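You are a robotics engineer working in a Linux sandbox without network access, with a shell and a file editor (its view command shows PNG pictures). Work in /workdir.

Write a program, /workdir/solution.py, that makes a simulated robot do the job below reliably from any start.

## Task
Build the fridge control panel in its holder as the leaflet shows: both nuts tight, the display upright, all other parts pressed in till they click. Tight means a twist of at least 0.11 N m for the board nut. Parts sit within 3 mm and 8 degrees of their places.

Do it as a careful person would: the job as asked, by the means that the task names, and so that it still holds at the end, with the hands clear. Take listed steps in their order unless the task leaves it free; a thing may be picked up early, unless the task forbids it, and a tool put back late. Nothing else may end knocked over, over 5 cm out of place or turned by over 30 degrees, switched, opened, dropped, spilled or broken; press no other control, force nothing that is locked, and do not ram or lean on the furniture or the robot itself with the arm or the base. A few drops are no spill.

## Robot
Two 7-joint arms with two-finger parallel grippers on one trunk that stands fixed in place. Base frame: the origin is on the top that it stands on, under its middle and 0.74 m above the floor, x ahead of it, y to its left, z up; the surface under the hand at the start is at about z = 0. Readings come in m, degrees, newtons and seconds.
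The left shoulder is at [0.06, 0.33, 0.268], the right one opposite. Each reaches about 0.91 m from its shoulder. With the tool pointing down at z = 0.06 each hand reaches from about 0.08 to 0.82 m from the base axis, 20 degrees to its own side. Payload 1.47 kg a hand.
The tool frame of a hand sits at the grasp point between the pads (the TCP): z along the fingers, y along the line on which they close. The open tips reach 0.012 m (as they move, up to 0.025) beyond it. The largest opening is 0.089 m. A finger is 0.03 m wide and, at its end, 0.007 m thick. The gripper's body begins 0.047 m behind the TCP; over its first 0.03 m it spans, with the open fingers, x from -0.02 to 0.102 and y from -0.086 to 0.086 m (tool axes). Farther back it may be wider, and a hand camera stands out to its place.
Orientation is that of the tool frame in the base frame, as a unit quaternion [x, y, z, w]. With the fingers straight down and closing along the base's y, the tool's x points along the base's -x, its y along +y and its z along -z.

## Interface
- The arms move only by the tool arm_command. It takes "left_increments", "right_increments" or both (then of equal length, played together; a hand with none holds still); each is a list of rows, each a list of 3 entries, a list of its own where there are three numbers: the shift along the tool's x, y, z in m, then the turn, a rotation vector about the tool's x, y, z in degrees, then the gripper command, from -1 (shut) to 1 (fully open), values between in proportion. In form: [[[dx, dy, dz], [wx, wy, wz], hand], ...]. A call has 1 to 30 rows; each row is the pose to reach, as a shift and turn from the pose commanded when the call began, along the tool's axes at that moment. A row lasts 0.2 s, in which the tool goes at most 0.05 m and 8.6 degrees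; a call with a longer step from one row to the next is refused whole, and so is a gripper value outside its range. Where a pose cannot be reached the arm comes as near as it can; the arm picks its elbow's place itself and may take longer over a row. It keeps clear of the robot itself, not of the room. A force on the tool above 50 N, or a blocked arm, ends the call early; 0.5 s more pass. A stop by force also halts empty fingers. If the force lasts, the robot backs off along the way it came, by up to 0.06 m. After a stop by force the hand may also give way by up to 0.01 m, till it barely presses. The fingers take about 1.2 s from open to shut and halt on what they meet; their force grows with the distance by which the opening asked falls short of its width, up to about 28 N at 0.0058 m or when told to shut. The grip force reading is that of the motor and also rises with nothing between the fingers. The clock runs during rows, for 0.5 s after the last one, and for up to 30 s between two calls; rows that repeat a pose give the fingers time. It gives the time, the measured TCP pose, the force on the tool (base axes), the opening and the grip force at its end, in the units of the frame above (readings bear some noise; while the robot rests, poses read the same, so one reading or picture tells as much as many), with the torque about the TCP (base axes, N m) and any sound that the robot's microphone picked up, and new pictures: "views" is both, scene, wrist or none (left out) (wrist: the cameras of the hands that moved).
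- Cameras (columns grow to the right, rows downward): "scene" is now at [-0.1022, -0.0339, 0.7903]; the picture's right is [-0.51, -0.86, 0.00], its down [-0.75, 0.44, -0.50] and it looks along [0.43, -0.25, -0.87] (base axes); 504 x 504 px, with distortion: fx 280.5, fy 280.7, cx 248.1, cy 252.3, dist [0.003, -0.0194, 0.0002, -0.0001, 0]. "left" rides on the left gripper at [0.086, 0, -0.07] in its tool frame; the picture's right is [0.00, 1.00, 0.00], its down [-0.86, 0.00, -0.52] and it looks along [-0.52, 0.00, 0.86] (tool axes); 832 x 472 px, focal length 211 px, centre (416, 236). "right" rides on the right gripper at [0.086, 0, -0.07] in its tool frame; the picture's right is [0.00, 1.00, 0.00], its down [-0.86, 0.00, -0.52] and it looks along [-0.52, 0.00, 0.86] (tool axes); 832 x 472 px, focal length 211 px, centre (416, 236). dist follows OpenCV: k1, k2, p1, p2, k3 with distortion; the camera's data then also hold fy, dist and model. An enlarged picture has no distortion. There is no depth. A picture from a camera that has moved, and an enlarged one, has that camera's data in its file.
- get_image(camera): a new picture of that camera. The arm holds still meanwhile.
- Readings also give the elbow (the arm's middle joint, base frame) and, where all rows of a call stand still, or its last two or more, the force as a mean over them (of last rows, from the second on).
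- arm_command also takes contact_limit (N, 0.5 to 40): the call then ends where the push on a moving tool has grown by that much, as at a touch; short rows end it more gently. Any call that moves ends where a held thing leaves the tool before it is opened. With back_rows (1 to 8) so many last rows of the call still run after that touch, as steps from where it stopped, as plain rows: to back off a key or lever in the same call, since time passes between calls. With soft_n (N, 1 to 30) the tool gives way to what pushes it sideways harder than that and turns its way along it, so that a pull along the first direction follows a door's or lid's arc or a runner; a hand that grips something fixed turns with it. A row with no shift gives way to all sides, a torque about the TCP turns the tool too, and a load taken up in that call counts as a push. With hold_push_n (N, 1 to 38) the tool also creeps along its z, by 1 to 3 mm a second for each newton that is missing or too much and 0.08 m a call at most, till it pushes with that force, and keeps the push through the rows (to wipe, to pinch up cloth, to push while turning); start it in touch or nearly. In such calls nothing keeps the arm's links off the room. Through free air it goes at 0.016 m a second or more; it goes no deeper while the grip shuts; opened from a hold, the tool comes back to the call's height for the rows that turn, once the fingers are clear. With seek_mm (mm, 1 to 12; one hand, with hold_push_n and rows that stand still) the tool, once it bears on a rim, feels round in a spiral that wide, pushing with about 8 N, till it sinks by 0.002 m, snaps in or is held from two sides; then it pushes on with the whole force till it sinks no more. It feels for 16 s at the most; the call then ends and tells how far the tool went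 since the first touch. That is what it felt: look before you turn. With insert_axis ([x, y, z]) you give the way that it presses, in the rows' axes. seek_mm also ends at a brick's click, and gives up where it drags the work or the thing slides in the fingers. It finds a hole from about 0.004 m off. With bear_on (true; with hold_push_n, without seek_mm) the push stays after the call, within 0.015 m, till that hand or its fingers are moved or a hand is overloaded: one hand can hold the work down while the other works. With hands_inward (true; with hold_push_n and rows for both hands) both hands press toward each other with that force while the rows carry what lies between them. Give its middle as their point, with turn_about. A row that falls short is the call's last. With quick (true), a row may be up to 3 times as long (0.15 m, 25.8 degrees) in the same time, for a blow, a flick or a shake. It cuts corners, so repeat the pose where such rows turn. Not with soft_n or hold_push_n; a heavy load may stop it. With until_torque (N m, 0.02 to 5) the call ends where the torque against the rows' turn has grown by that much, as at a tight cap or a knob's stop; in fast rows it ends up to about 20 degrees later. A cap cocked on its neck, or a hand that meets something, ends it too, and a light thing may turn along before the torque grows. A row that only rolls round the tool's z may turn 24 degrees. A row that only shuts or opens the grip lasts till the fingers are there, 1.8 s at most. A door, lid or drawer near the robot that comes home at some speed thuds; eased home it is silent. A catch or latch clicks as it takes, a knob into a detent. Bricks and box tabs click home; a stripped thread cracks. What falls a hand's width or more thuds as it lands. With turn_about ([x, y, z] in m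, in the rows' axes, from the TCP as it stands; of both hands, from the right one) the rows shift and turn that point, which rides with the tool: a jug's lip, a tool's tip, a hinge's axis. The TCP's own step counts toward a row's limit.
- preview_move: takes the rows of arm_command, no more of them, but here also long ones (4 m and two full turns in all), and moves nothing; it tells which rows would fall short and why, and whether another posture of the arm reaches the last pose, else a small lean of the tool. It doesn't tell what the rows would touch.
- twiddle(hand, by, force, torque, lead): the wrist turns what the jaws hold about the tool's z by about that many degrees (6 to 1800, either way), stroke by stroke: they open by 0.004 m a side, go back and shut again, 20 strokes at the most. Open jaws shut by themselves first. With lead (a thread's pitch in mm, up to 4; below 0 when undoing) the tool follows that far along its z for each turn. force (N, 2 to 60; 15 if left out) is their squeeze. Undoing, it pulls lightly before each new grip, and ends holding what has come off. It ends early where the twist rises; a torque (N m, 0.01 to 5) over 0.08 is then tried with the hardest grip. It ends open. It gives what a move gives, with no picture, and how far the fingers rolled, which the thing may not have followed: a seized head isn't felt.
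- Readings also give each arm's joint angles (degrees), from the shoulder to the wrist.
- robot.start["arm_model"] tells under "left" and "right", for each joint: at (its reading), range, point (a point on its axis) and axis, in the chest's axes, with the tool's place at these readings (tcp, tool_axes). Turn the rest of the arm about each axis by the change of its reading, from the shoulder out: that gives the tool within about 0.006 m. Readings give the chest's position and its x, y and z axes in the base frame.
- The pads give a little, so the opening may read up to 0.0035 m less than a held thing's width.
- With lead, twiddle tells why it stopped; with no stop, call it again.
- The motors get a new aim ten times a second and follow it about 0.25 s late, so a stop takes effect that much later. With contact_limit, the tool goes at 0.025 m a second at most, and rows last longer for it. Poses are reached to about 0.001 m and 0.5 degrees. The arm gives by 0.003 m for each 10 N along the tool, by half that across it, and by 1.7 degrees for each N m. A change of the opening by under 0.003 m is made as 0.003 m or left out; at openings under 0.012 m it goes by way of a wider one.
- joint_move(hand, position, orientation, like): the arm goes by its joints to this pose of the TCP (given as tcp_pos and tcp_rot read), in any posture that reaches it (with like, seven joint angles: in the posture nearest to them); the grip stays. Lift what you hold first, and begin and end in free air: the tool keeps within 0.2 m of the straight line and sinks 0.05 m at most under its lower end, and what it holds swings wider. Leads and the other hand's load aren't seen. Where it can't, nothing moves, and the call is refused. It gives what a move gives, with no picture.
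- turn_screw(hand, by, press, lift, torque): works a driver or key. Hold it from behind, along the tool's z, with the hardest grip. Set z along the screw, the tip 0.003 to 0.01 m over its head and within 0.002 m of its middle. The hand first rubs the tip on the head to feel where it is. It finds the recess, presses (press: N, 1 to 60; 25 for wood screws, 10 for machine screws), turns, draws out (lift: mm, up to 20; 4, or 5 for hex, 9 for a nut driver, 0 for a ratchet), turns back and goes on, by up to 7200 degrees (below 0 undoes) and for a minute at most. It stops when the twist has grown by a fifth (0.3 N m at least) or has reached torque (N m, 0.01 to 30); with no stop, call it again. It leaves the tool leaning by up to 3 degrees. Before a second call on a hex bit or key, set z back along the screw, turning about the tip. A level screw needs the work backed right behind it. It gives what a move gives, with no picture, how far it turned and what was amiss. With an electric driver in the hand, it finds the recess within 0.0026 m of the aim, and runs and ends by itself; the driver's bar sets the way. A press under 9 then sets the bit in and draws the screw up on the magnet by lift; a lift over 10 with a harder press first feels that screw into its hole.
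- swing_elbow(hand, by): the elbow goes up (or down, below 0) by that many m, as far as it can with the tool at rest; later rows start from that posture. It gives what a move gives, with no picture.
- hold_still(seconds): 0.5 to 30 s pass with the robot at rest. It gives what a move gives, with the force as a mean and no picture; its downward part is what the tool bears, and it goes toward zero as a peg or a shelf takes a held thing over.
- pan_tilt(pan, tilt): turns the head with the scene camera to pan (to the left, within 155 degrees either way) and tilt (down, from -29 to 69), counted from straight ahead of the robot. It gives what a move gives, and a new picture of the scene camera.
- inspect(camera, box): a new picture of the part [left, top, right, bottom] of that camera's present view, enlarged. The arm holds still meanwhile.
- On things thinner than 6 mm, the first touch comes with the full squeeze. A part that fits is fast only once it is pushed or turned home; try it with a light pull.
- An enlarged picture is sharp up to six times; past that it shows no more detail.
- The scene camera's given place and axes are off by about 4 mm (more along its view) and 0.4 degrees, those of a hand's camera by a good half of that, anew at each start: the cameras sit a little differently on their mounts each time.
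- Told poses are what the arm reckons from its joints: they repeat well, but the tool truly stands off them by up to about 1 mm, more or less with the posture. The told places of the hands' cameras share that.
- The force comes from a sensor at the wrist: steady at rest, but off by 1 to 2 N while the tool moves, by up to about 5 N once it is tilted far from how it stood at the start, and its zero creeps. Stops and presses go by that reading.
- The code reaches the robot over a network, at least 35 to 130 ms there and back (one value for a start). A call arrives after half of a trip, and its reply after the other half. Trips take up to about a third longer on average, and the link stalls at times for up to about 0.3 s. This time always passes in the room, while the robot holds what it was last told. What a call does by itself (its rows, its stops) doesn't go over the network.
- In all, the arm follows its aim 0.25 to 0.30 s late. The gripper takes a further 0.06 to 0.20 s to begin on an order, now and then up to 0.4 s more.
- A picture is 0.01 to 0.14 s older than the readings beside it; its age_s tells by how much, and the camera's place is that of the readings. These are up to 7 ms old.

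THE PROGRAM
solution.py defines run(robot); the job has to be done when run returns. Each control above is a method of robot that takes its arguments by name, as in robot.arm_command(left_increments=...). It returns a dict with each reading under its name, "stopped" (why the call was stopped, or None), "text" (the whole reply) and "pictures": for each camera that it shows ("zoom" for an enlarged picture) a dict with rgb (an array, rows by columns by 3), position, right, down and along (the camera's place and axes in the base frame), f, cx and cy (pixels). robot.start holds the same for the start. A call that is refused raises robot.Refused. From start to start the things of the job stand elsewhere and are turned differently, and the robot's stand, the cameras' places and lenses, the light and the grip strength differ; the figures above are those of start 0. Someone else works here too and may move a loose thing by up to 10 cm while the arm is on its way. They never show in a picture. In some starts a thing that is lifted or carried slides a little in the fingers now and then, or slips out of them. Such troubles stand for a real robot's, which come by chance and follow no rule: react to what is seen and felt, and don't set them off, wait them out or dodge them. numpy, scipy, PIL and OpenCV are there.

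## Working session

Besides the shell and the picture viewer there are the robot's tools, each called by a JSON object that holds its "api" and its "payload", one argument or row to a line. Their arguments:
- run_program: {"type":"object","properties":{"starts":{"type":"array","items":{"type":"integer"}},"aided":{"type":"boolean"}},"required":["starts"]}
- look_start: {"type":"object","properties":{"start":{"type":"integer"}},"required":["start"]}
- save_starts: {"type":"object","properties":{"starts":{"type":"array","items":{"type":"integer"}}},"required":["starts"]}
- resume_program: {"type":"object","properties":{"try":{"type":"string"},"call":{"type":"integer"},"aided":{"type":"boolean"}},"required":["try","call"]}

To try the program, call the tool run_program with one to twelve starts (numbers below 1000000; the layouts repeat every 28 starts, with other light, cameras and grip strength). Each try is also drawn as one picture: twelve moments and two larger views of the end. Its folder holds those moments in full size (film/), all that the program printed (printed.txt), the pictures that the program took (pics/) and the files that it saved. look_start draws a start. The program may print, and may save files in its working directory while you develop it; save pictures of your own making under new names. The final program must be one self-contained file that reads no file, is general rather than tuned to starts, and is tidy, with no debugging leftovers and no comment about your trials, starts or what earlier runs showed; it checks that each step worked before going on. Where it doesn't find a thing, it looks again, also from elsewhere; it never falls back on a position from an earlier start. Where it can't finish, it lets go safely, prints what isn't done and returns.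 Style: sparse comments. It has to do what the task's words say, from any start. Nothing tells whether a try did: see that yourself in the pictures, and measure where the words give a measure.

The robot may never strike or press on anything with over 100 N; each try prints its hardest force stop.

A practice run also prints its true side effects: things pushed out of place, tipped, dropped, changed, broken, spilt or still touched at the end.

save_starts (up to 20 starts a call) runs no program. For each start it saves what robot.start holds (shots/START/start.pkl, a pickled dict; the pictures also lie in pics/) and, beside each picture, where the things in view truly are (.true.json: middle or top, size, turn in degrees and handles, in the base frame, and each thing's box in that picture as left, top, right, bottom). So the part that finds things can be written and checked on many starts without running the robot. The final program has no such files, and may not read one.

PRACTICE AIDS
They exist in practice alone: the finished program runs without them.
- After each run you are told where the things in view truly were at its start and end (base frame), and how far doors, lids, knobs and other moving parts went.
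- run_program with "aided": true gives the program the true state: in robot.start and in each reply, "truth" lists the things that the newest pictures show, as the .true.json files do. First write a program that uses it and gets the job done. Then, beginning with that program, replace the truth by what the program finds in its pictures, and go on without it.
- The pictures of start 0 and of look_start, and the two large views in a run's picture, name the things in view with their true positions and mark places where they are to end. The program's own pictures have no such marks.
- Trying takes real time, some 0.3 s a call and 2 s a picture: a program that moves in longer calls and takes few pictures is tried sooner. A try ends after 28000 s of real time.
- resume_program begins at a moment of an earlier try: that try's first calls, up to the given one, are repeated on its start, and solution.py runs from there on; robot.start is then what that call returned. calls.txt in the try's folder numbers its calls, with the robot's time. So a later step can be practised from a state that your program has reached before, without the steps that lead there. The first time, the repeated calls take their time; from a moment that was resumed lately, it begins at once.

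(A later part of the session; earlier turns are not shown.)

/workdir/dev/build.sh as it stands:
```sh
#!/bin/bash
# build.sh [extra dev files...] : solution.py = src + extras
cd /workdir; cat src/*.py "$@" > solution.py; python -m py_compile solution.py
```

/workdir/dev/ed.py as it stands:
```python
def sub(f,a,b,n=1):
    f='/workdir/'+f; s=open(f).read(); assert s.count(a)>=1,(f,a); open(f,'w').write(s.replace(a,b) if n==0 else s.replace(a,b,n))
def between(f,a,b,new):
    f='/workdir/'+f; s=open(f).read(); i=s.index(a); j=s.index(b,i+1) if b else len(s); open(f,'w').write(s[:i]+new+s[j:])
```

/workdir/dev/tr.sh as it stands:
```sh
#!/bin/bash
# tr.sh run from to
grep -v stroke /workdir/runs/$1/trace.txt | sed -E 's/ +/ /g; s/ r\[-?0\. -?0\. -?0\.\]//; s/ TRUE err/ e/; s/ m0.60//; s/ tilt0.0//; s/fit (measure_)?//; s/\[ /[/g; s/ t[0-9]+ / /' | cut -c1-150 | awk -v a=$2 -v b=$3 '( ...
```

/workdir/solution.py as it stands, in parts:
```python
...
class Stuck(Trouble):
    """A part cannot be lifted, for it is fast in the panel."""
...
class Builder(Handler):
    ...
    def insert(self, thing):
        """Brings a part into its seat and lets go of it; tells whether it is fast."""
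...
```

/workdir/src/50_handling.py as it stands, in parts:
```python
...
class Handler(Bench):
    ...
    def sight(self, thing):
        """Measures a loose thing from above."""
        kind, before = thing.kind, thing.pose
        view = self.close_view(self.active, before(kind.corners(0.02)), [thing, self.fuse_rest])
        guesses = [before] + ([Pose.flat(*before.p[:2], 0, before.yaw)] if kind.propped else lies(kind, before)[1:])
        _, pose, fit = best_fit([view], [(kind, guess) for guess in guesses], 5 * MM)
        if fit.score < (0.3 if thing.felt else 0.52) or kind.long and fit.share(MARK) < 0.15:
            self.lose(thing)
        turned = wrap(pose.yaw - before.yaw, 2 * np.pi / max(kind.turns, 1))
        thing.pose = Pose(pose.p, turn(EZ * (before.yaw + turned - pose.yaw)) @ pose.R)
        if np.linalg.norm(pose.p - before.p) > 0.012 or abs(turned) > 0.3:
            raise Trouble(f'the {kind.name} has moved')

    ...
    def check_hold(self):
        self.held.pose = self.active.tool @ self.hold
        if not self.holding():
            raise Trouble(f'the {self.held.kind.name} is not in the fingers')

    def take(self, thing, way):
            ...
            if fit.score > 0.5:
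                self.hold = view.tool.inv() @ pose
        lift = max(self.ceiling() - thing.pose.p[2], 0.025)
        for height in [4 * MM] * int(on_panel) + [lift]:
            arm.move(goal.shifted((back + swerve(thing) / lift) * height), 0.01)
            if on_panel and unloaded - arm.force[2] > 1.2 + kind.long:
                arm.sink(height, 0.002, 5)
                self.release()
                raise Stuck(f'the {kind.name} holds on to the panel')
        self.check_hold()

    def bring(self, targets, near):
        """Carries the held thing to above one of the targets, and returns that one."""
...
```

{"api": "run_program", "payload": {
  "starts": [343,344,345,346,347,348],
  "aided": true
}}

```text
start 343: the program ran to its end; ended at 1679 s after 973 calls; force stops 0; side effects: none; picture: runs/045_start343/film.png
truly, at the start (base frame, m): circuit board middle [0.159, -0.28, 0.025], turned 86.0 degrees; board nut middle [0.101, -0.182, 0.006], turned -75.0 degrees; board nut middle [0.332, -0.246, 0.006], turned -144.0 degrees; fuse middle [0.387, -0.054, 0.015], turned -87.0 degrees; relay middle [0.439, -0.066, 0.009], turned -47.0 degrees; buzzer middle [0.247, 0.054, 0.009], turned -78.0 degrees; number display middle [0.208, -0.478, 0.009], turned 154.0 degrees; panel cover middle [0.391, -0.26, 0.017], turned -90.0 degrees; orange key cap middle [0.304, -0.44, 0.008], turned 144.0 degrees; blue key cap middle [0.409, -0.466, 0.008], turned -63.0 degrees; green key cap middle [0.273, -0.488, 0.008], turned 43.0 degrees; fuse rest middle [0.388, -0.054, 0.007], turned -87.0 degrees; leaflet middle [0.579, -0.252, 0.133], turned -92.0 degrees; panel back plate middle [0.265, -0.215, 0.026], turned -90.0 degrees; dishcloth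 middle [0.341, 0.174, 0.016], its own corners [[0.32, 0.156, 0.001], [0.338, 0.069, 0.009], [0.285, 0.182, 0.035], [0.431, 0.267, 0.001]], 32% lying open; board rest middle [0.175, -0.189, 0.006], turned -87.0 degrees
truly, at the end (base frame, m): circuit board middle [0.267, -0.215, 0.039], turned -90.0 degrees; board nut middle [0.266, -0.076, 0.034], turned -93.0 degrees; board nut middle [0.266, -0.352, 0.034], turned 122.0 degrees; fuse middle [0.266, -0.118, 0.038], turned -90.0 degrees; relay middle [0.266, -0.153, 0.038], turned -89.0 degrees; buzzer middle [0.266, -0.183, 0.038], turned 85.0 degrees; number display middle [0.267, -0.227, 0.038], turned -90.0 degrees; panel cover middle [0.391, -0.26, 0.017], turned -90.0 degrees; orange key cap middle [0.304, -0.44, 0.008], turned 144.0 degrees; blue key cap middle [0.409, -0.466, 0.008], turned -63.0 degrees; green key cap middle [0.273, -0.488, 0.008], turned 43.0 degrees; mist bottle middle [0.215, 0.367, 0.056], turned -90.0 degrees; scouring block middle [0.215, 0.296, 0.039], turned 0.0 degrees; teal cleaning caddy middle [0.375, 0.427, 0.023], turned -90.0 degrees; leaflet middle [0.594, 0.402, 0.133], turned -90.0 degrees; dishcloth middle [0.341, 0.174, 0.016], its own corners [[0.32, 0.156, 0.001], [0.338, 0.069, 0.009], [0.285, 0.182, 0.035], [0.431, 0.267, 0.001]], 32% lying open
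The panel is built.

start 344: the program ran to its end; ended at 1716 s after 1005 calls; force stops 0; side effects: none; picture: runs/045_start344/film.png
truly, at the start (base frame, m): circuit board middle [0.222, -0.26, 0.025], turned -90.0 degrees; board nut middle [0.058, -0.13, 0.006], turned 177.0 degrees; board nut middle [0.396, -0.378, 0.006], turned 5.0 degrees; fuse middle [0.374, -0.051, 0.015], turned -61.0 degrees; relay middle [0.151, -0.087, 0.009], turned 11.0 degrees; panel cover middle [0.453, -0.332, 0.017], turned -91.0 degrees; blue key cap middle [0.371, -0.303, 0.008], turned 172.0 degrees; fuse rest middle [0.375, -0.051, 0.007], turned -61.0 degrees; dishcloth middle [0.391, 0.124, 0.016], its own corners [[0.37, 0.105, 0.001], [0.388, 0.019, 0.009], [0.335, 0.132, 0.035], [0.481, 0.217, 0.001]], 32% lying open; panel back plate middle [0.315, -0.265, 0.026], turned -90.0 degrees; leaflet middle [0.64, -0.233, 0.133], turned -94.0 degrees; board rest middle [0.222, -0.26, 0.006], turned -90.0 degrees; scouring block middle [0.265, 0.246, 0.039], turned 0.0 degrees
truly, at the end (base frame, m): circuit board middle [0.317, -0.265, 0.039], turned -90.0 degrees; board nut middle [0.316, -0.127, 0.034], turned 14.0 degrees; board nut middle [0.316, -0.403, 0.034], turned -88.0 degrees; fuse middle [0.317, -0.167, 0.038], turned -90.0 degrees; relay middle [0.317, -0.203, 0.038], turned 90.0 degrees; buzzer middle [0.317, -0.233, 0.038], turned -119.0 degrees; number display middle [0.317, -0.277, 0.038], turned -90.0 degrees; panel cover middle [0.453, -0.332, 0.017], turned -91.0 degrees; orange key cap middle [0.167, -0.297, 0.008], turned -64.0 degrees; blue key cap middle [0.371, -0.303, 0.008], turned 172.0 degrees; green key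 cap middle [0.206, -0.462, 0.008], turned 82.0 degrees; mist bottle middle [0.265, 0.317, 0.056], turned -90.0 degrees; scouring block middle [0.265, 0.246, 0.039], turned 0.0 degrees; drip cup middle [0.265, 0.388, 0.022], turned -90.0 degrees; teal cleaning caddy middle [0.425, 0.377, 0.023], turned -90.0 degrees; handle divider middle [0.41, 0.555, 0.069], turned -90.0 degrees
The panel is built.

start 345: the program ran to its end; ended at 1847 s after 1099 calls; force stops 0; side effects: none; picture: runs/045_start345/film.png
truly, at the start (base frame, m): circuit board middle [0.173, -0.644, 0.013], turned -14.0 degrees; board nut middle [0.208, -0.21, 0.006], turned -152.0 degrees; board nut middle [0.159, -0.493, 0.006], turned -127.0 degrees; fuse middle [0.393, -0.202, 0.015], turned -72.0 degrees; relay middle [0.443, -0.131, 0.009], turned -63.0 degrees; buzzer middle [0.23, -0.119, 0.009], turned 97.0 degrees; number display middle [0.159, -0.26, 0.009], turned 79.0 degrees; panel cover middle [0.48, -0.365, 0.017], turned -90.0 degrees; orange key cap middle [0.413, -0.278, 0.008], turned 8.0 degrees; blue key cap middle [0.488, -0.589, 0.008], turned 153.0 degrees; green key cap middle [0.418, -0.564, 0.008], turned -154.0 degrees; dishcloth middle [0.391, 0.024, 0.016], its own corners [[0.37, 0.006, 0.001], [0.388, -0.081, 0.009], [0.335, 0.032, 0.035], [0.481, 0.117, 0.001]], 32% lying open; panel back plate middle [0.315, -0.365, 0.026], turned -90.0 degrees; scouring block middle [0.265, 0.146, 0.039], turned 0.0 degrees; fuse rest middle [0.393, -0.202, 0.007], turned -72.0 degrees; mist bottle middle [0.265, 0.217, 0.056], turned -90.0 degrees
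truly, at the end (base frame, m): circuit board middle [0.316, -0.365, 0.039], turned -90.0 degrees; board nut middle [0.316, -0.226, 0.034], turned -165.0 degrees; board nut middle [0.316, -0.502, 0.034], turned -130.0 degrees; fuse middle [0.317, -0.267, 0.038], turned -90.0 degrees; relay middle [0.317, -0.303, 0.038], turned -90.0 degrees; buzzer middle [0.316, -0.333, 0.038], turned -145.0 degrees; number display middle [0.316, -0.377, 0.038], turned -90.0 degrees; panel cover middle [0.48, -0.365, 0.017], turned -90.0 degrees; orange key cap middle [0.413, -0.278, 0.008], turned 8.0 degrees; blue key cap middle [0.488, -0.589, 0.008], turned 153.0 degrees; green key cap middle [0.418, -0.564, 0.008], turned -154.0 degrees; handle divider middle [0.41, 0.455, 0.069], turned -90.0 degrees; mist bottle middle [0.265, 0.217, 0.056], turned -90.0 degrees; scrubbing brush middle [0.265, 0.43, 0.039], turned -90.0 degrees; drip cup middle [0.265, 0.288, 0.022], turned -90.0 degrees; teal cleaning caddy middle [0.425, 0.277, 0.023], turned -90.0 degrees
The panel is built.

start 346: the program ran to its end; ended at 1707 s after 1058 calls; force stops 0; side effects: none; picture: runs/045_start346/film.png
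truly, at the start (base frame, m): circuit board middle [0.221, -0.183, 0.025], turned -91.0 degrees; board nut middle [0.219, 0.035, 0.006], turned -59.0 degrees; board nut middle [0.394, -0.176, 0.006], turned -177.0 degrees; fuse middle [0.384, 0.042, 0.015], turned -87.0 degrees; relay middle [0.478, -0.43, 0.009], turned -24.0 degrees; buzzer middle [0.303, -0.432, 0.009], turned -26.0 degrees; number display middle [0.081, -0.156, 0.009], turned -44.0 degrees; panel cover middle [0.471, -0.162, 0.017], turned -87.0 degrees; orange key cap middle [0.386, -0.366, 0.008], turned 155.0 degrees; blue key cap middle [0.185, -0.389, 0.008], turned -91.0 degrees; green key cap middle [0.388, -0.229, 0.008], turned -20.0 degrees; fuse rest middle [0.385, 0.042, 0.007], turned -87.0 degrees; leaflet middle [0.638, -0.23, 0.133], turned -87.0 degrees; panel back plate middle [0.315, -0.165, 0.026], turned -90.0 degrees; dishcloth middle [0.391, 0.224, 0.016], its own corners [[0.37, 0.205, 0.001], [0.388, 0.119, 0.009], [0.335, 0.232, 0.035], [0.481, 0.317, 0.001]], 32% lying open; board rest middle [0.221, -0.183, 0.006], turned -91.0 degrees
truly, at the end (base frame, m): circuit board middle [0.316, -0.165, 0.039], turned -90.0 degrees; board nut middle [0.316, -0.026, 0.034], turned -78.0 degrees; board nut middle [0.316, -0.302, 0.034], turned 164.0 degrees; fuse middle [0.316, -0.067, 0.038], turned -90.0 degrees; relay middle [0.316, -0.103, 0.038], turned 90.0 degrees; buzzer middle [0.316, -0.133, 0.038], turned 175.0 degrees; number display middle [0.316, -0.177, 0.038], turned -90.0 degrees; panel cover middle [0.471, -0.162, 0.017], turned -87.0 degrees; orange key cap middle [0.386, -0.366, 0.008], turned 155.0 degrees; blue key cap middle [0.185, -0.389, 0.008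], turned -91.0 degrees; green key cap middle [0.388, -0.229, 0.008], turned -20.0 degrees; scouring block middle [0.265, 0.346, 0.039], turned 0.0 degrees; mist bottle middle [0.265, 0.417, 0.056], turned -90.0 degrees; dishcloth middle [0.391, 0.224, 0.016], its own corners [[0.37, 0.205, 0.001], [0.388, 0.119, 0.009], [0.335, 0.232, 0.035], [0.481, 0.317, 0.001]], 32% lying open; drip cup middle [0.265, 0.488, 0.022], turned -90.0 degrees; teal cleaning caddy middle [0.425, 0.477, 0.023], turned -90.0 degrees
The panel is built.

start 347: the program ran to its end; ended at 1456 s after 892 calls; force stops 0; side effects: none; picture: runs/045_start347/film.png
truly, at the start (base frame, m): circuit board middle [0.216, -0.139, 0.025], turned 79.0 degrees; board nut middle [0.415, -0.089, 0.006], turned -146.0 degrees; board nut middle [0.234, -0.354, 0.006], turned -8.0 degrees; fuse middle [0.409, 0.044, 0.015], turned -85.0 degrees; relay middle [0.071, -0.123, 0.009], turned -96.0 degrees; buzzer middle [0.502, 0.036, 0.009], turned 11.0 degrees; number display middle [0.402, -0.194, 0.009], turned 109.0 degrees; panel cover middle [0.48, -0.165, 0.017], turned -90.0 degrees; orange key cap middle [0.377, -0.348, 0.008], turned -179.0 degrees; blue key cap middle [0.173, -0.334, 0.008], turned -164.0 degrees; green key cap middle [0.415, -0.14, 0.008], turned -25.0 degrees; panel back plate middle [0.315, -0.165, 0.026], turned -90.0 degrees; fuse rest middle [0.41, 0.044, 0.007], turned -85.0 degrees; leaflet middle [0.631, -0.172, 0.133], turned -90.0 degrees; board rest middle [0.223, -0.118, 0.006], turned -89.0 degrees; dishcloth middle [0.391, 0.224, 0.016], its own corners [[0.37, 0.206, 0.001], [0.388, 0.119, 0.009], [0.335, 0.232, 0.035], [0.481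, 0.317, 0.001]], 32% lying open
truly, at the end (base frame, m): circuit board middle [0.317, -0.165, 0.039], turned -90.0 degrees; board nut middle [0.316, -0.026, 0.034], turned -104.0 degrees; board nut middle [0.316, -0.302, 0.034], turned 64.0 degrees; fuse middle [0.317, -0.066, 0.039], turned -90.0 degrees; relay middle [0.317, -0.103, 0.038], turned -180.0 degrees; buzzer middle [0.317, -0.133, 0.038], turned 71.0 degrees; number display middle [0.317, -0.177, 0.038], turned -90.0 degrees; panel cover middle [0.48, -0.165, 0.017], turned -90.0 degrees; orange key cap middle [0.377, -0.348, 0.008], turned -179.0 degrees; blue key cap middle [0.173, -0.334, 0.008], turned -164.0 degrees; green key cap middle [0.415, -0.14, 0.008], turned -25.0 degrees; scouring block middle [0.265, 0.346, 0.039], turned 0.0 degrees; mist bottle middle [0.265, 0.417, 0.056], turned -90.0 degrees; dishcloth middle [0.391, 0.224, 0.016], its own corners [[0.37, 0.206, 0.001], [0.388, 0.119, 0.009], [0.335, 0.232, 0.035], [0.481, 0.317, 0.001]], 32% lying open; drip cup middle [0.265, 0.488, 0.022], turned -90.0 degrees; teal cleaning caddy middle [0.425, 0.477, 0.023], turned -90.0 degrees
The panel is built.

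start 348: the program ran to its end; ended at 1662 s after 969 calls; force stops 0; side effects: none; picture: runs/045_start348/film.png
truly, at the start (base frame, m): circuit board middle [0.152, -0.141, 0.025], turned 87.0 degrees; board nut middle [0.454, 0.096, 0.006], turned 175.0 degrees; board nut middle [0.204, -0.393, 0.006], turned 59.0 degrees; fuse middle [0.397, -0.019, 0.015], turned -84.0 degrees; relay middle [0.226, 0.068, 0.009], turned 139.0 degrees; buzzer middle [0.353, 0.088, 0.009], turned -18.0 degrees; number display middle [0.393, -0.206, 0.009], turned 93.0 degrees; panel cover middle [0.487, -0.149, 0.017], turned -91.0 degrees; orange key cap middle [0.426, -0.403, 0.008], turned 147.0 degrees; blue key cap middle [0.241, -0.313, 0.008], turned -103.0 degrees; green key cap middle [0.386, -0.386, 0.008], turned 158.0 degrees; fuse rest middle [0.397, -0.019, 0.007], turned -84.0 degrees; panel back plate middle [0.315, -0.165, 0.026], turned -90.0 degrees; leaflet middle [0.642, -0.17, 0.133], turned -93.0 degrees; dishcloth middle [0.391, 0.224, 0.016], its own corners [[0.37, 0.205, 0.001], [0.388, 0.119, 0.009], [0.335, 0.232, 0.035], [0.481, 0.317, 0.001]], 32% lying open; board rest middle [0.172, -0.197, 0.006], turned -88.0 degrees
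truly, at the end (base frame, m): circuit board middle [0.316, -0.165, 0.039], turned -90.0 degrees; board nut middle [0.315, -0.026, 0.034], turned 173.0 degrees; board nut middle [0.316, -0.302, 0.034], turned 115.0 degrees; fuse middle [0.316, -0.067, 0.038], turned -90.0 degrees; relay middle [0.316, -0.103, 0.038], turned 90.0 degrees; buzzer middle [0.316, -0.133, 0.038], turned 118.0 degrees; number display middle [0.316, -0.177, 0.038], turned -90.0 degrees; panel cover middle [0.487, -0.149, 0.017], turned -91.0 degrees; orange key cap middle [0.426, -0.403, 0.008], turned 147.0 degrees; blue key cap middle [0.241, -0.313, 0.008], turned -103.0 degrees; green key cap middle [0.386, -0.386, 0.008], turned 158.0 degrees; scouring block middle [0.265, 0.346, 0.039], turned 0.0 degrees; mist bottle middle [0.265, 0.417, 0.056], turned -90.0 degrees; dishcloth middle [0.391, 0.224, 0.016], its own corners [[0.37, 0.205, 0.001], [0.388, 0.119, 0.009], [0.335, 0.231, 0.035], [0.481, 0.317, 0.001]], 32% lying open; drip cup middle [0.265, 0.488, 0.022], turned -90.0 degrees; teal cleaning caddy middle [0.425, 0.477, 0.023], turned -90.0 degrees
The panel is built.
```

```bash
cd /workdir && for s in 343 344 345 346 347 348; do echo "== $s"; grep -E "FLIP|again|sight (buzzer|relay)/inv|push|RAISE" runs/045_start$s/trace.txt | sed -E 's/ +/ /g' | cut -c1-140 | grep -v RAISE; done
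```

```text
== 343
 477 t835 push True ((12, 20, 28, 37),)
 488 t853 best sight buzzer/inverted s0.93 m0.60 n70 d[-2.2 1.1 0. ] tilt0.0 TRUE err[-1.5 1.3 -0.5] yaw0.0 tilt0 z[0.0, 0.017]
 538 t957 FLIPPED buzzer
 588 t1022 STOP arm_command stopped in row 3 (right hand): it sank and bears again, or is held from two sides; the commanded pose is now the
 591 t1027 push False ((9, 16),)
 603 t1047 push False ((12, 20, 28, 37),)
Trying again: the buzzer does not click.
 607 t1053 best sight buzzer/inverted s0.72 m0.60 n54 d[1.5 1.9 0. ] tilt0.0 TRUE err[1.1 1. 2.5] yaw0.0 tilt180 z[0.029, 0.046]
 625 t1087 best sight buzzer/inverted s0.90 m0.60 n70 d[-3. -0.3 0. ] tilt0.0 TRUE err[-2. -0.3 -0.5] yaw0.0 tilt180 z[0.0, 0.017]
 701 t1227 push True ((9, 16),)
 712 t1245 best sight relay/inverted s0.81 m0.60 n116 d[-0.6 -1.8 0. ] tilt0.0 TRUE err[ 0.7 -2.3 0. ] yaw-0.2 tilt0 z[0.0, 0.018]
 728 t1278 FLIPPED relay
 754 t1314 push False ((9, 16),)
Trying again: the relay sits askew.
Trying again: the fingers do not get round the relay.
Trying again: the relay has moved.
Trying again: the relay has moved.
Trying again: the relay has moved.
Trying again: the relay has moved.
Trying again: the relay has moved.
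 915 t1597 push False ((9, 16),)
 927 t1616 push True ((12, 20, 28, 37),)
 956 t1652 push False ((9, 16),)
 967 t1670 push True ((12, 20, 28, 37),)
== 344
 447 t778 push True ((12, 20, 28, 37),)
 459 t797 best sight buzzer/inverted s0.84 m0.60 n70 d[-1.4 -0.4 0. ] tilt0.0 TRUE err[-1.4 -0.5 -0.5] yaw0.0 tilt0 z[0.0, 0.017]
 517 t907 FLIPPED buzzer
 567 t971 STOP arm_command stopped in row 3 (right hand): it sank and bears again, or is held from two sides; the commanded pose is now the 
 570 t976 push False ((9, 16),)
 582 t996 push False ((12, 20, 28, 37),)
Trying again: the buzzer does not click.
 586 t1002 best sight buzzer/inverted s0.65 m0.60 n57 d[1.3 2.8 0. ] tilt0.0 TRUE err[0.4 1.8 2.5] yaw0.0 tilt180 z[0.029, 0.046]
 602 t1032 best sight buzzer/inverted s0.81 m0.60 n70 d[-1.2 -2.9 0. ] tilt0.0 TRUE err[-1.2 -0.9 -0.5] yaw0.0 tilt180 z[0.0, 0.017]
 676 t1170 push True ((9, 16),)
 687 t1185 best sight relay/inverted s0.92 m0.60 n116 d[-0.4 -0.6 0. ] tilt0.0 TRUE err[-1.1 0. 0. ] yaw0.6 tilt0 z[0.0, 0.018]
 744 t1296 FLIPPED relay
 776 t1338 push False ((9, 16),)
 788 t1357 push False ((12, 20, 28, 37),)
Trying again: the relay does not click.
 792 t1364 best sight relay/inverted s0.95 m0.60 n92 d[1. 1.8 0. ] tilt0.0 TRUE err[0.6 0.9 2. ] yaw0.3 tilt180 z[0.029, 0.047]
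 811 t1400 best sight relay/inverted s0.84 m0.60 n116 d[ 0.9 -2.7 0. ] tilt0.0 TRUE err[-0.1 -0.7 0. ] yaw0.2 tilt180 z[0.0, 0.018]
Trying again: the relay needs another grip.
 819 t1411 best sight relay/inverted s0.84 m0.60 n116 d[0.2 0.2 0. ] tilt0.0 TRUE err[-0.1 0.1 0. ] yaw-0.1 tilt180 z[0.0, 0.018]
 837 t1442 best sight relay/inverted s0.83 m0.60 n116 d[ 0.4 -1.5 0. ] tilt0.0 TRUE err[ 0.4 -1.5 0. ] yaw-0.0 tilt180 z[0.0, 0.018]
Trying again: the relay needs another grip.
 845 t1454 best sight relay/inverted s0.84 m0.60 n116 d[-0.1 0.4 0. ] tilt0.0 TRUE err[ 0.1 -0.3 0. ] yaw0.1 tilt180 z[0.0, 0.018]
 862 t1487 best sight relay/inverted s0.79 m0.60 n116 d[ 1.2 -0.5 0. ] tilt0.0 TRUE err[ 0.2 -1.5 0. ] yaw0.1 tilt180 z[0.0, 0.018]
 949 t1636 push False ((9, 16),)
 961 t1655 push True ((12, 20, 28, 37),)
 988 t1692 push False ((9, 16),)
1000 t1711 push True ((12, 20, 28, 37),)
== 345
 450 t761 push True ((12, 20, 28, 37),)
 462 t779 best sight buzzer/inverted s0.85 m0.60 n70 d[-1. 0.2 0. ] tilt0.0 TRUE err[-2. 0.6 -0.5] yaw0.0 tilt0 z[0.0, 0.017]
 516 t886 FLIPPED buzzer
 553 t934 push False ((9, 16),)
 566 t955 push False ((12, 20, 28, 37),)
Trying again: the buzzer does not click.
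 570 t961 best sight buzzer/inverted s0.82 m0.60 n54 d[ 1. -1.6 0. ] tilt0.0 TRUE err[-0.5 -1.9 2.5] yaw0.0 tilt180 z[0.029, 0.046]
 591 t996 best sight buzzer/inverted s0.82 m0.60 n70 d[-1.1 3.4 0. ] tilt0.0 TRUE err[-0.1 1.4 -0.5] yaw0.0 tilt180 z[0.0, 0.017]
Trying again: the right arm was stopped on its way.
 612 t1035 best sight buzzer/inverted s0.83 m0.60 n70 d[0.1 0.5 0. ] tilt0.0 TRUE err[-1. 0.2 -0.5] yaw0.0 tilt0 z[0.0, 0.017]
 627 t1068 best sight buzzer/inverted s0.84 m0.60 n70 d[-0.1 1.1 0. ] tilt0.0 TRUE err[-1.1 1.1 -0.5] yaw0.0 tilt0 z[0.0, 0.017]
 715 t1218 push False ((9, 16),)
 727 t1238 push False ((12, 20, 28, 37),)
Trying again: the buzzer does not click.
 731 t1244 best sight buzzer/inverted s0.66 m0.60 n55 d[ 0.8 -1.4 0. ] tilt0.0 TRUE err[ 0.2 -0.4 2.5] yaw0.0 tilt180 z[0.029, 0.046]
 749 t1279 best sight buzzer/inverted s0.84 m0.60 n70 d[-0.6 2.3 0. ] tilt0.0 TRUE err[-0.6 1.3 -0.5] yaw0.0 tilt180 z[0.0, 0.017]
Trying again: the right arm was stopped on its way.
 824 t1414 push False ((9, 16),)
 835 t1430 push True ((12, 20, 28, 37),)
 846 t1446 best sight relay/inverted s0.76 m0.60 n116 d[ 0.1 -0.1 0. ] tilt0.0 TRUE err[-0.2 0.3 0. ] yaw0.3 tilt0 z[0.0, 0.018]
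 861 t1476 best sight relay/inverted s0.70 m0.60 n116 d[2.3 0.5 0. ] tilt0.0 TRUE err[1.3 0.5 0. ] yaw-0.1 tilt0 z[0.0, 0.018]
 904 t1554 NOFLIP the relay has moved
 993 t1690 push False ((9, 16),)
1004 t1707 push True ((12, 20, 28, 37),)
Trying again: the display is not in the fingers.
1083 t1824 push False ((9, 16),)
1094 t1842 push True ((12, 20, 28, 37),)
== 346
 430 t716 push True ((12, 20, 28, 37),)
 444 t737 best sight buzzer/inverted s0.81 m0.60 n70 d[-1. -0.1 0. ] tilt0.0 TRUE err[-1.6 0.2 -0.5] yaw0.0 tilt0 z[0.0, 0.017]
 504 t843 FLIPPED buzzer
 561 t910 STOP arm_command stopped in row 3 (right hand): it sank and bears again, or is held from two sides; the commanded pose is now the 
 564 t914 push False ((9, 16),)
 576 t932 push False ((12, 20, 28, 37),)
Trying again: the buzzer does not click.
 580 t939 best sight buzzer/inverted s0.77 m0.60 n50 d[-0.4 2.2 0. ] tilt0.0 TRUE err[0.3 1.7 2.5] yaw0.0 tilt180 z[0.029, 0.046]
 596 t967 best sight buzzer/inverted s0.82 m0.60 n70 d[-0.6 -1.3 0. ] tilt0.0 TRUE err[-1.6 -0.3 -0.5] yaw0.0 tilt180 z[0.0, 0.017]
 677 t1103 push False ((9, 16),)
 690 t1120 push True ((12, 20, 28, 37),)
 703 t1138 best sight relay/inverted s0.86 m0.60 n116 d[ 1.7 -0.5 0. ] tilt0.0 TRUE err[ 2. -0.8 0. ] yaw0.0 tilt0 z[0.0, 0.018]
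 748 t1217 NOFLIP the relay has moved
Trying again: the relay has moved.
Trying again: the relay is not where it was seen.
 818 t1328 push False ((9, 16),)
 831 t1348 push False ((12, 20, 28, 37),)
Trying again: the relay does not click.
 835 t1353 best sight relay/inverted s0.91 m0.60 n92 d[0.3 2.7 0. ] tilt0.0 TRUE err[0.2 2.2 2. ] yaw0.1 tilt180 z[0.029, 0.047]
 851 t1384 best sight relay/inverted s0.85 m0.60 n116 d[ 3.2 -1.4 0. ] tilt0.0 TRUE err[ 1.2 -0.4 0. ] yaw0.1 tilt180 z[0.0, 0.018]
Trying again: the relay is not where it was seen.
Trying again: the relay is nowhere to be seen.
 987 t1602 push False ((9, 16),)
 998 t1619 push True ((12, 20, 28, 37),)
1041 t1684 push False ((9, 16),)
1052 t1701 push True ((12, 20, 28, 37),)
== 347
Trying again: the nut is not where it was seen.
 495 t823 push True ((12, 20, 28, 37),)
 506 t840 best sight buzzer/inverted s0.83 m0.60 n70 d[ 0.8 -1.1 0. ] tilt0.0 TRUE err[ 1.8 -0. 6.7] yaw0.0 tilt0 z[0.0, 0.017]
 565 t946 FLIPPED buzzer
 592 t981 push False ((9, 16),)
 607 t1002 push False ((12, 20, 28, 37),)
Trying again: the buzzer does not click.
 611 t1009 best sight buzzer/inverted s0.71 m0.60 n56 d[ 1.5 -0.2 0. ] tilt0.0 TRUE err[ 1.1 -0.6 2.5] yaw0.0 tilt180 z[0.029, 0.046]
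 630 t1045 best sight buzzer/inverted s0.79 m0.60 n70 d[-1.7 0.3 0. ] tilt0.0 TRUE err[-0.7 -0.7 -0.5] yaw0.0 tilt180 z[0.0, 0.017]
 715 t1189 push True ((9, 16),)
 732 t1213 best sight relay/inverted s0.88 m0.60 n116 d[-0.3 0.2 0. ] tilt0.0 TRUE err[-0.4 0.7 0. ] yaw0.0 tilt0 z[0.0, 0.018]
 756 t1256 NOFLIP the relay has moved
 821 t1362 push False ((9, 16),)
 832 t1379 push True ((12, 20, 28, 37),)
 874 t1429 push False ((9, 16),)
 886 t1447 push True ((12, 20, 28, 37),)
== 348
 445 t763 push True ((12, 20, 28, 37),)
 456 t780 best sight buzzer/inverted s0.81 m0.60 n70 d[ 1.7 -0. 0. ] tilt0.0 TRUE err[ 1.1 0.6 -0.5] yaw0.0 tilt0 z[0.0, 0.017]
 511 t889 FLIPPED buzzer
 536 t926 push False ((9, 16),)
 548 t945 push False ((12, 20, 28, 37),)
Trying again: the buzzer does not click.
 552 t952 best sight buzzer/inverted s0.80 m0.60 n50 d[0. 2.7 0. ] tilt0.0 TRUE err[-0.7 2.1 1.5] yaw0.0 tilt180 z[0.029, 0.046]
 568 t984 best sight buzzer/inverted s0.62 m0.60 n70 d[ 2.2 -0.6 0. ] tilt0.0 TRUE err[ 0.2 0.4 -0.5] yaw0.0 tilt180 z[0.0, 0.017]
 635 t1098 push False ((9, 16),)
 646 t1114 push True ((12, 20, 28, 37),)
 656 t1129 best sight relay/inverted s0.95 m0.60 n116 d[0.1 0.1 0. ] tilt0.0 TRUE err[-0.9 -0.1 0. ] yaw-0.1 tilt0 z[0.0, 0.018]
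 672 t1160 best sight relay/inverted s0.81 m0.60 n116 d[0.7 1.8 0. ] tilt0.0 TRUE err[-0.3 0.8 0. ] yaw0.0 tilt0 z[0.0, 0.018]
 728 t1273 FLIPPED relay
Trying again: the right arm was stopped on its way.
 809 t1413 push False ((9, 16),)
 821 t1432 push False ((12, 20, 28, 37),)
Trying again: the relay does not click.
 825 t1439 best sight relay/inverted s0.91 m0.60 n92 d[ 0.6 -1.5 0. ] tilt0.0 TRUE err[-0.5 -1.8 2. ] yaw-0.0 tilt180 z[0.029, 0.047]
 841 t1467 best sight relay/inverted s0.90 m0.60 n116 d[1.3 0.9 0. ] tilt0.0 TRUE err[ 0.3 -1.1 0. ] yaw-0.2 tilt180 z[0.0, 0.018]
 914 t1585 push False ((9, 16),)
 926 t1604 push True ((12, 20, 28, 37),)
 950 t1637 push False ((9, 16),)
 963 t1656 push True ((12, 20, 28, 37),)
```

```bash
cd /workdir && bash dev/tr.sh 045_start343 705 905; echo; echo ==346; bash dev/tr.sh 045_start346 700 790; echo ..; bash dev/tr.sh 045_start346 848 965
```

```text
 708 examine 0.04 2s relay/inverted [440.3 -66.6 0. ] e[1.3 -0.6 0. ] yaw0.0 tilt0 z[0.0, 0.018]
 712 best sight relay/inverted s0.81 n116 d[-0.6 -1.8 0. ] e[0.7 -2.3 0. ] yaw-0.2 tilt0 z[0.0, 0.018]
 716 take == relay right g20@0,0,13 o20.1 lean58 q[60. 25. 0. 120. -58. 74. 145.]
 723 tip_over /lying
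 728 examine 0.04 3s relay [341.3 -72. 0. ] e[0.3 1. -1. ] yaw-0.3 tilt90 z[0.0, 0.02]
 728 FLIPPED relay
 732 examine 0.04 3s relay [341.1 -72.2 0. ] e[0.1 0.8 -1. ] yaw-0.2 tilt90 z[0.0, 0.02]
 735 best sight relay s0.55 n136 d[0.5 0.3 0. ] e[0.7 1.1 -1. ] yaw-0.3 tilt90 z[0.0, 0.02]
 741 take == relay right g20@0,0,13 o18.0 lean0 q[35. -4. 7. 145. 1. 39. -138.]
 744 measure_hold relay s0.51 hold[-0.8 -0. 36.6] e[0.3 -2.4 -3.6] yaw-20.0 tilt90 z[0.064, 0.084]
 746 measure_hold relay s0.51 hold[-0.8 -0. 36.6] e[0.2 -2.8 -3.8] yaw-17.9 tilt90 z[0.04, 0.06]
 754 push False ((9, 16),)
 761 touch 5.9
 761 RAISE Trouble the relay sits askew
 766 examine 0.04 4s relay/lying [267.6 -156.1 28.3] e[0.6 -2.1 -2.7] yaw-90.2 tilt90 z[0.029, 0.053]
 769 best sight relay/lying s0.54 n146 d[1.7 1.8 0. ] e[2.3 -0.2 -2.7] yaw-101.7 tilt90 z[0.029, 0.053]
 773 RAISE take Trouble the fingers do not get round the relay
 778 examine 0.04 5s relay/lying [267.5 -156. 29. ] e[0.5 -2. -2. ] yaw-90.8 tilt90 z[0.029, 0.053]
 781 best sight relay/lying s0.59 n116 d[-0.4 -1. 0. ] e[0.2 -2.9 -2. ] yaw-0.3 tilt90 z[0.029, 0.053]
 781 RAISE take Trouble the relay has moved
 785 examine 0.04 5s relay/lying [267.7 -156.2 28.1] e[0.7 -2.2 -2.9] yaw88.7 tilt90 z[0.029, 0.053]
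 788 best sight relay/lying s0.54 n116 d[0.4 0.9 0. ] e[1.1 -1.3 -2.9] yaw90.1 tilt90 z[0.029, 0.053]
 793 take == relay right g18@0,90,13 o18.0 lean0 q[40. -27. -0. 166. 0. 40. -50.]
 800 put_down 
 805 best sight relay/lying s0.86 n116 d[-3.3 2.7 0. ] e[-2.3 -0.3 0. ] yaw-0.4 tilt90 z[0.0, 0.02]
 805 RAISE take Trouble the relay has moved
 811 examine 0.04 2s relay/lying [167.5 -30.6 0. ] e[-1.5 -0.6 0. ] yaw0.7 tilt90 z[0.0, 0.02]
 815 best sight relay/lying s0.95 n116 d[1.8 -0. 0. ] e[0.3 -0.6 0. ] yaw-0.4 tilt90 z[0.0, 0.02]
 821 take == relay right g20@0,0,13 o20.1 lean0 q[64. -16. 6. 158. 2. 38. 37.]
 827 put_down 
 832 best sight relay/lying s0.83 n116 d[1.2 0.8 0. ] e[1.2 0.8 0. ] yaw180.0 tilt90 z[0.0, 0.02]
 832 RAISE take Trouble the relay has moved
 839 examine 0.04 3s relay/lying [180. 47.2 0. ] e[0. 0.2 0. ] yaw179.6 tilt90 z[0.0, 0.02]
 842 best sight relay/lying s0.93 n136 d[0.8 -0.3 0. ] e[0.8 -0.1 0. ] yaw179.8 tilt90 z[0.0, 0.02]
 846 take == relay right g20@0,0,13 o20.1 lean0 q[68. -2. 4. 143. 0. 38. -17.]
 852 put_down 
 857 best sight relay/lying s0.81 n116 d[0.8 -1.3 0. ] e[-0.2 -2.3 0. ] yaw0.2 tilt90 z[0.0, 0.02]
 857 RAISE take Trouble the relay has moved
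 863 examine 0.04 2s relay/lying [190.8 -23.9 0. ] e[-0.2 -1.9 0. ] yaw0.3 tilt90 z[0.0, 0.02]
 866 best sight relay/lying s0.92 n116 d[-0.1 0.4 0. ] e[-0.3 -1.5 0. ] yaw-180.0 tilt90 z[0.0, 0.02]
 866 RAISE take Trouble the relay has moved
 870 examine 0.04 3s relay/lying [190.6 -23.6 0. ] e[-0.4 -1.6 0. ] yaw-179.3 tilt90 z[0.0, 0.02]
 875 best sight relay/lying s0.79 n136 d[0.1 -0.6 0. ] e[-0.3 -2.2 0. ] yaw179.9 tilt90 z[0.0, 0.02]
 881 take == relay right g20@-3.5000000000000018,0,13 o20.1 lean58 q[74. 30. 16. 112. -31. 96. 166.]
 888 tip_over 
 893 examine 0.04 2s relay [148.4 16.3 0. ] e[-1.6 -0.7 0. ] yaw0.2 tilt0 z[0.0, 0.018]
 896 best sight relay s0.92 n136 d[1.8 0.8 0. ] e[0.2 0.1 0. ] yaw-0.3 tilt0 z[0.0, 0.018]
 903 take == relay right g20@0,0,13 o20.1 lean0 q[48. -9. 28. 150. 7. 39. -20.]
 905 measure_hold relay s0.00 hold[1.2 -0.1 33.4] e[-0. -0.1 -0.1] yaw-0.1 tilt0 z[0.064, 0.082]

==346
 703 best sight relay/inverted s0.86 n116 d[1.7 -0.5 0. ] e[2. -0.8 0. ] yaw0.0 tilt0 z[0.0, 0.018]
 707 take == relay right g20@0,0,13 o20.0 lean58 q[4. 24. -3. 168. 22. -68. 7.]
 710 REFUSED joint_move was refused: it found no way there; nothing moved
 719 tip_over /lying
 723 examine 0.04 3s relay/lying [470.2 44.2 0. ] e[0.2 0.2 0. ] yaw-0.5 tilt90 z[0.0, 0.02]
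 726 best sight relay/lying s0.88 n136 d[0.5 0.1 0. ] e[0.7 0.3 0. ] yaw-0.2 tilt90 z[0.0, 0.02]
 733 take == relay right g20@0,0,13 o20.0 lean0 q[18. 28. 27. 106. -16. 50. -38.]
 742 put_down 
 748 best sight relay/lying s0.79 n116 d[1.8 -0.8 0. ] e[1.8 -0.8 0. ] yaw179.7 tilt90 z[0.0, 0.02]
 748 RAISE take Trouble the relay has moved
 748 NOFLIP the relay has moved
 754 examine 0.04 2s relay/lying [470.9 44.6 0. ] e[0.9 -0.4 0. ] yaw179.1 tilt90 z[0.0, 0.02]
 757 best sight relay/lying s0.95 n116 d[0.1 -0.3 0. ] e[1. -0.7 0. ] yaw-0.2 tilt90 z[0.0, 0.02]
 757 RAISE take Trouble the relay has moved
 761 examine 0.04 3s relay/lying [470.2 45. 0. ] e[0.2 -0. 0. ] yaw-1.0 tilt90 z[0.0, 0.02]
 765 best sight relay/lying s0.82 n136 d[1.3 -0.7 0. ] e[1.5 -0.7 0. ] yaw-0.3 tilt90 z[0.0, 0.02]
 769 take == relay right g20@-3.5000000000000018,0,13 o20.0 lean58 q[75. 34. -12. 108. -60. 64. 135.]
 776 tip_over 
 781 examine 0.04 2s relay [279.9 75.2 0. ] e[-0.1 0.2 0. ] yaw-0.4 tilt180 z[0.0, 0.018]
 784 best sight relay s0.80 n136 d[0.7 0.3 0. ] e[0.6 0.5 0. ] yaw-0.2 tilt180 z[0.0, 0.018]
 788 RAISE take Trouble the relay is not where it was seen
..
 851 best sight relay/inverted s0.85 n116 d[3.2 -1.4 0. ] e[1.2 -0.4 0. ] yaw0.1 tilt180 z[0.0, 0.018]
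 855 take == relay right g20@0,0,13 o20.0 lean58 q[70. 28. 20. 116. -56. 85. 151.]
 865 tip_over /lying
 870 examine 0.04 3s relay/lying [169.9 14.7 0. ] e[-1.1 -0.3 0. ] yaw-179.7 tilt90 z[0.0, 0.02]
 874 best sight relay/lying s0.86 n116 d[1.6 0.5 0. ] e[0.5 0.2 0. ] yaw180.0 tilt90 z[0.0, 0.02]
 881 take == relay right g20@0,0,13 o20.0 lean0 q[70. -7. 2. 149. 1. 38. -20.]
 887 put_down 
 893 best sight relay/lying s0.82 n136 d[-0.3 1.2 0. ] e[-0.3 1.2 0. ] yaw179.7 tilt90 z[0.0, 0.02]
 898 take == relay right g20@-3.5000000000000018,0,13 o20.0 lean58 q[21. 29. 3. 151. -96. -57. 1.]
 900 REFUSED joint_move was refused: it found no way there; nothing moved
 909 tip_over 
 914 examine 0.04 3s NO e[0. -1. 0.] yaw-0.0 tilt0 z[0.0, 0.018]
 914 RAISE Trouble the relay is not where it was seen
 918 examine 0.09 2s NO e[0. -1. 0.] yaw-0.0 tilt0 z[0.0, 0.018]
 953 RAISE search Trouble the relay is nowhere to be seen
 958 examine 0.09 2s relay [280. 76.1 0. ] e[-0. 0.1 0. ] yaw-0.1 tilt0 z[0.0, 0.018]
 962 examine 0.04 2s relay [280.3 76.2 0. ] e[0.3 0.2 0. ] yaw-0.1 tilt0 z[0.0, 0.018]
 962 search relay [280.3 76.2 0. ] e[0.3 0.2 0. ] yaw-0.1 tilt0 z[0.0, 0.018]
```

```bash
cd /workdir && python - <<'E'
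import sys; sys.path.insert(0,'dev')
from ed import *
sub('src/50_handling.py','''2 * np.pi / max(kind.turns, 1))
        thing.pose''','''2 * np.pi / max(kind.turns, 2 if kind.tipping else 1))
        thing.pose''')
sub('src/50_handling.py','''                raise Stuck(f'the {kind.name} holds on to the panel')
        self.check_hold()
''','''                raise Stuck(f'the {kind.name} holds on to the panel')
        self.check_hold()
        self.ghosts = []
''')
E
bash dev/build.sh && diff keep/solution_v043.py solution.py; awk 'length>120' solution.py | wc -l; cp solution.py keep/solution_v046.py; md5sum solution.py
timeout 500 python dev/smoke.py 3 2>&1 | tail -5; bash dev/build.sh; md5sum solution.py
```

```text
1323a1324
>     felt: the fingers have found it in its seat, where it has not clicked and may lean.
1329a1331
>     felt: bool = False
1778c1780
<         self.last_seen[thing], thing.pose = thing.pose, None
---
>         self.last_seen[thing], thing.pose, thing.felt = thing.pose, None, False
1787c1789
<         if fit.score < 0.52 or kind.long and fit.share(MARK) < 0.15:
---
>         if fit.score < (0.3 if thing.felt else 0.52) or kind.long and fit.share(MARK) < 0.15:
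1789c1791
<         turned = wrap(pose.yaw - before.yaw, 2 * np.pi / max(kind.turns, 1))
---
>         turned = wrap(pose.yaw - before.yaw, 2 * np.pi / max(kind.turns, 2 if kind.tipping else 1))
1825a1828
>         thing.felt = False
1838a1842
>         self.ghosts = []
1933c1937
<             if not examined and not self.examine(thing, thing.pose):
---
>             if not (examined or thing.felt or self.examine(thing, thing.pose)):
2207c2211
<         thing.pose = seat.pose.shifted(EZ * seat.proud * MM)
---
>         thing.pose, thing.felt = seat.pose.shifted(EZ * seat.proud * MM), thing.kind.name in FORMS
0
527c599ec155303cb75bd834f7951aea  solution.py
3 no orange cap
3 no green cap
3 done 42
527c599ec155303cb75bd834f7951aea  solution.py
```

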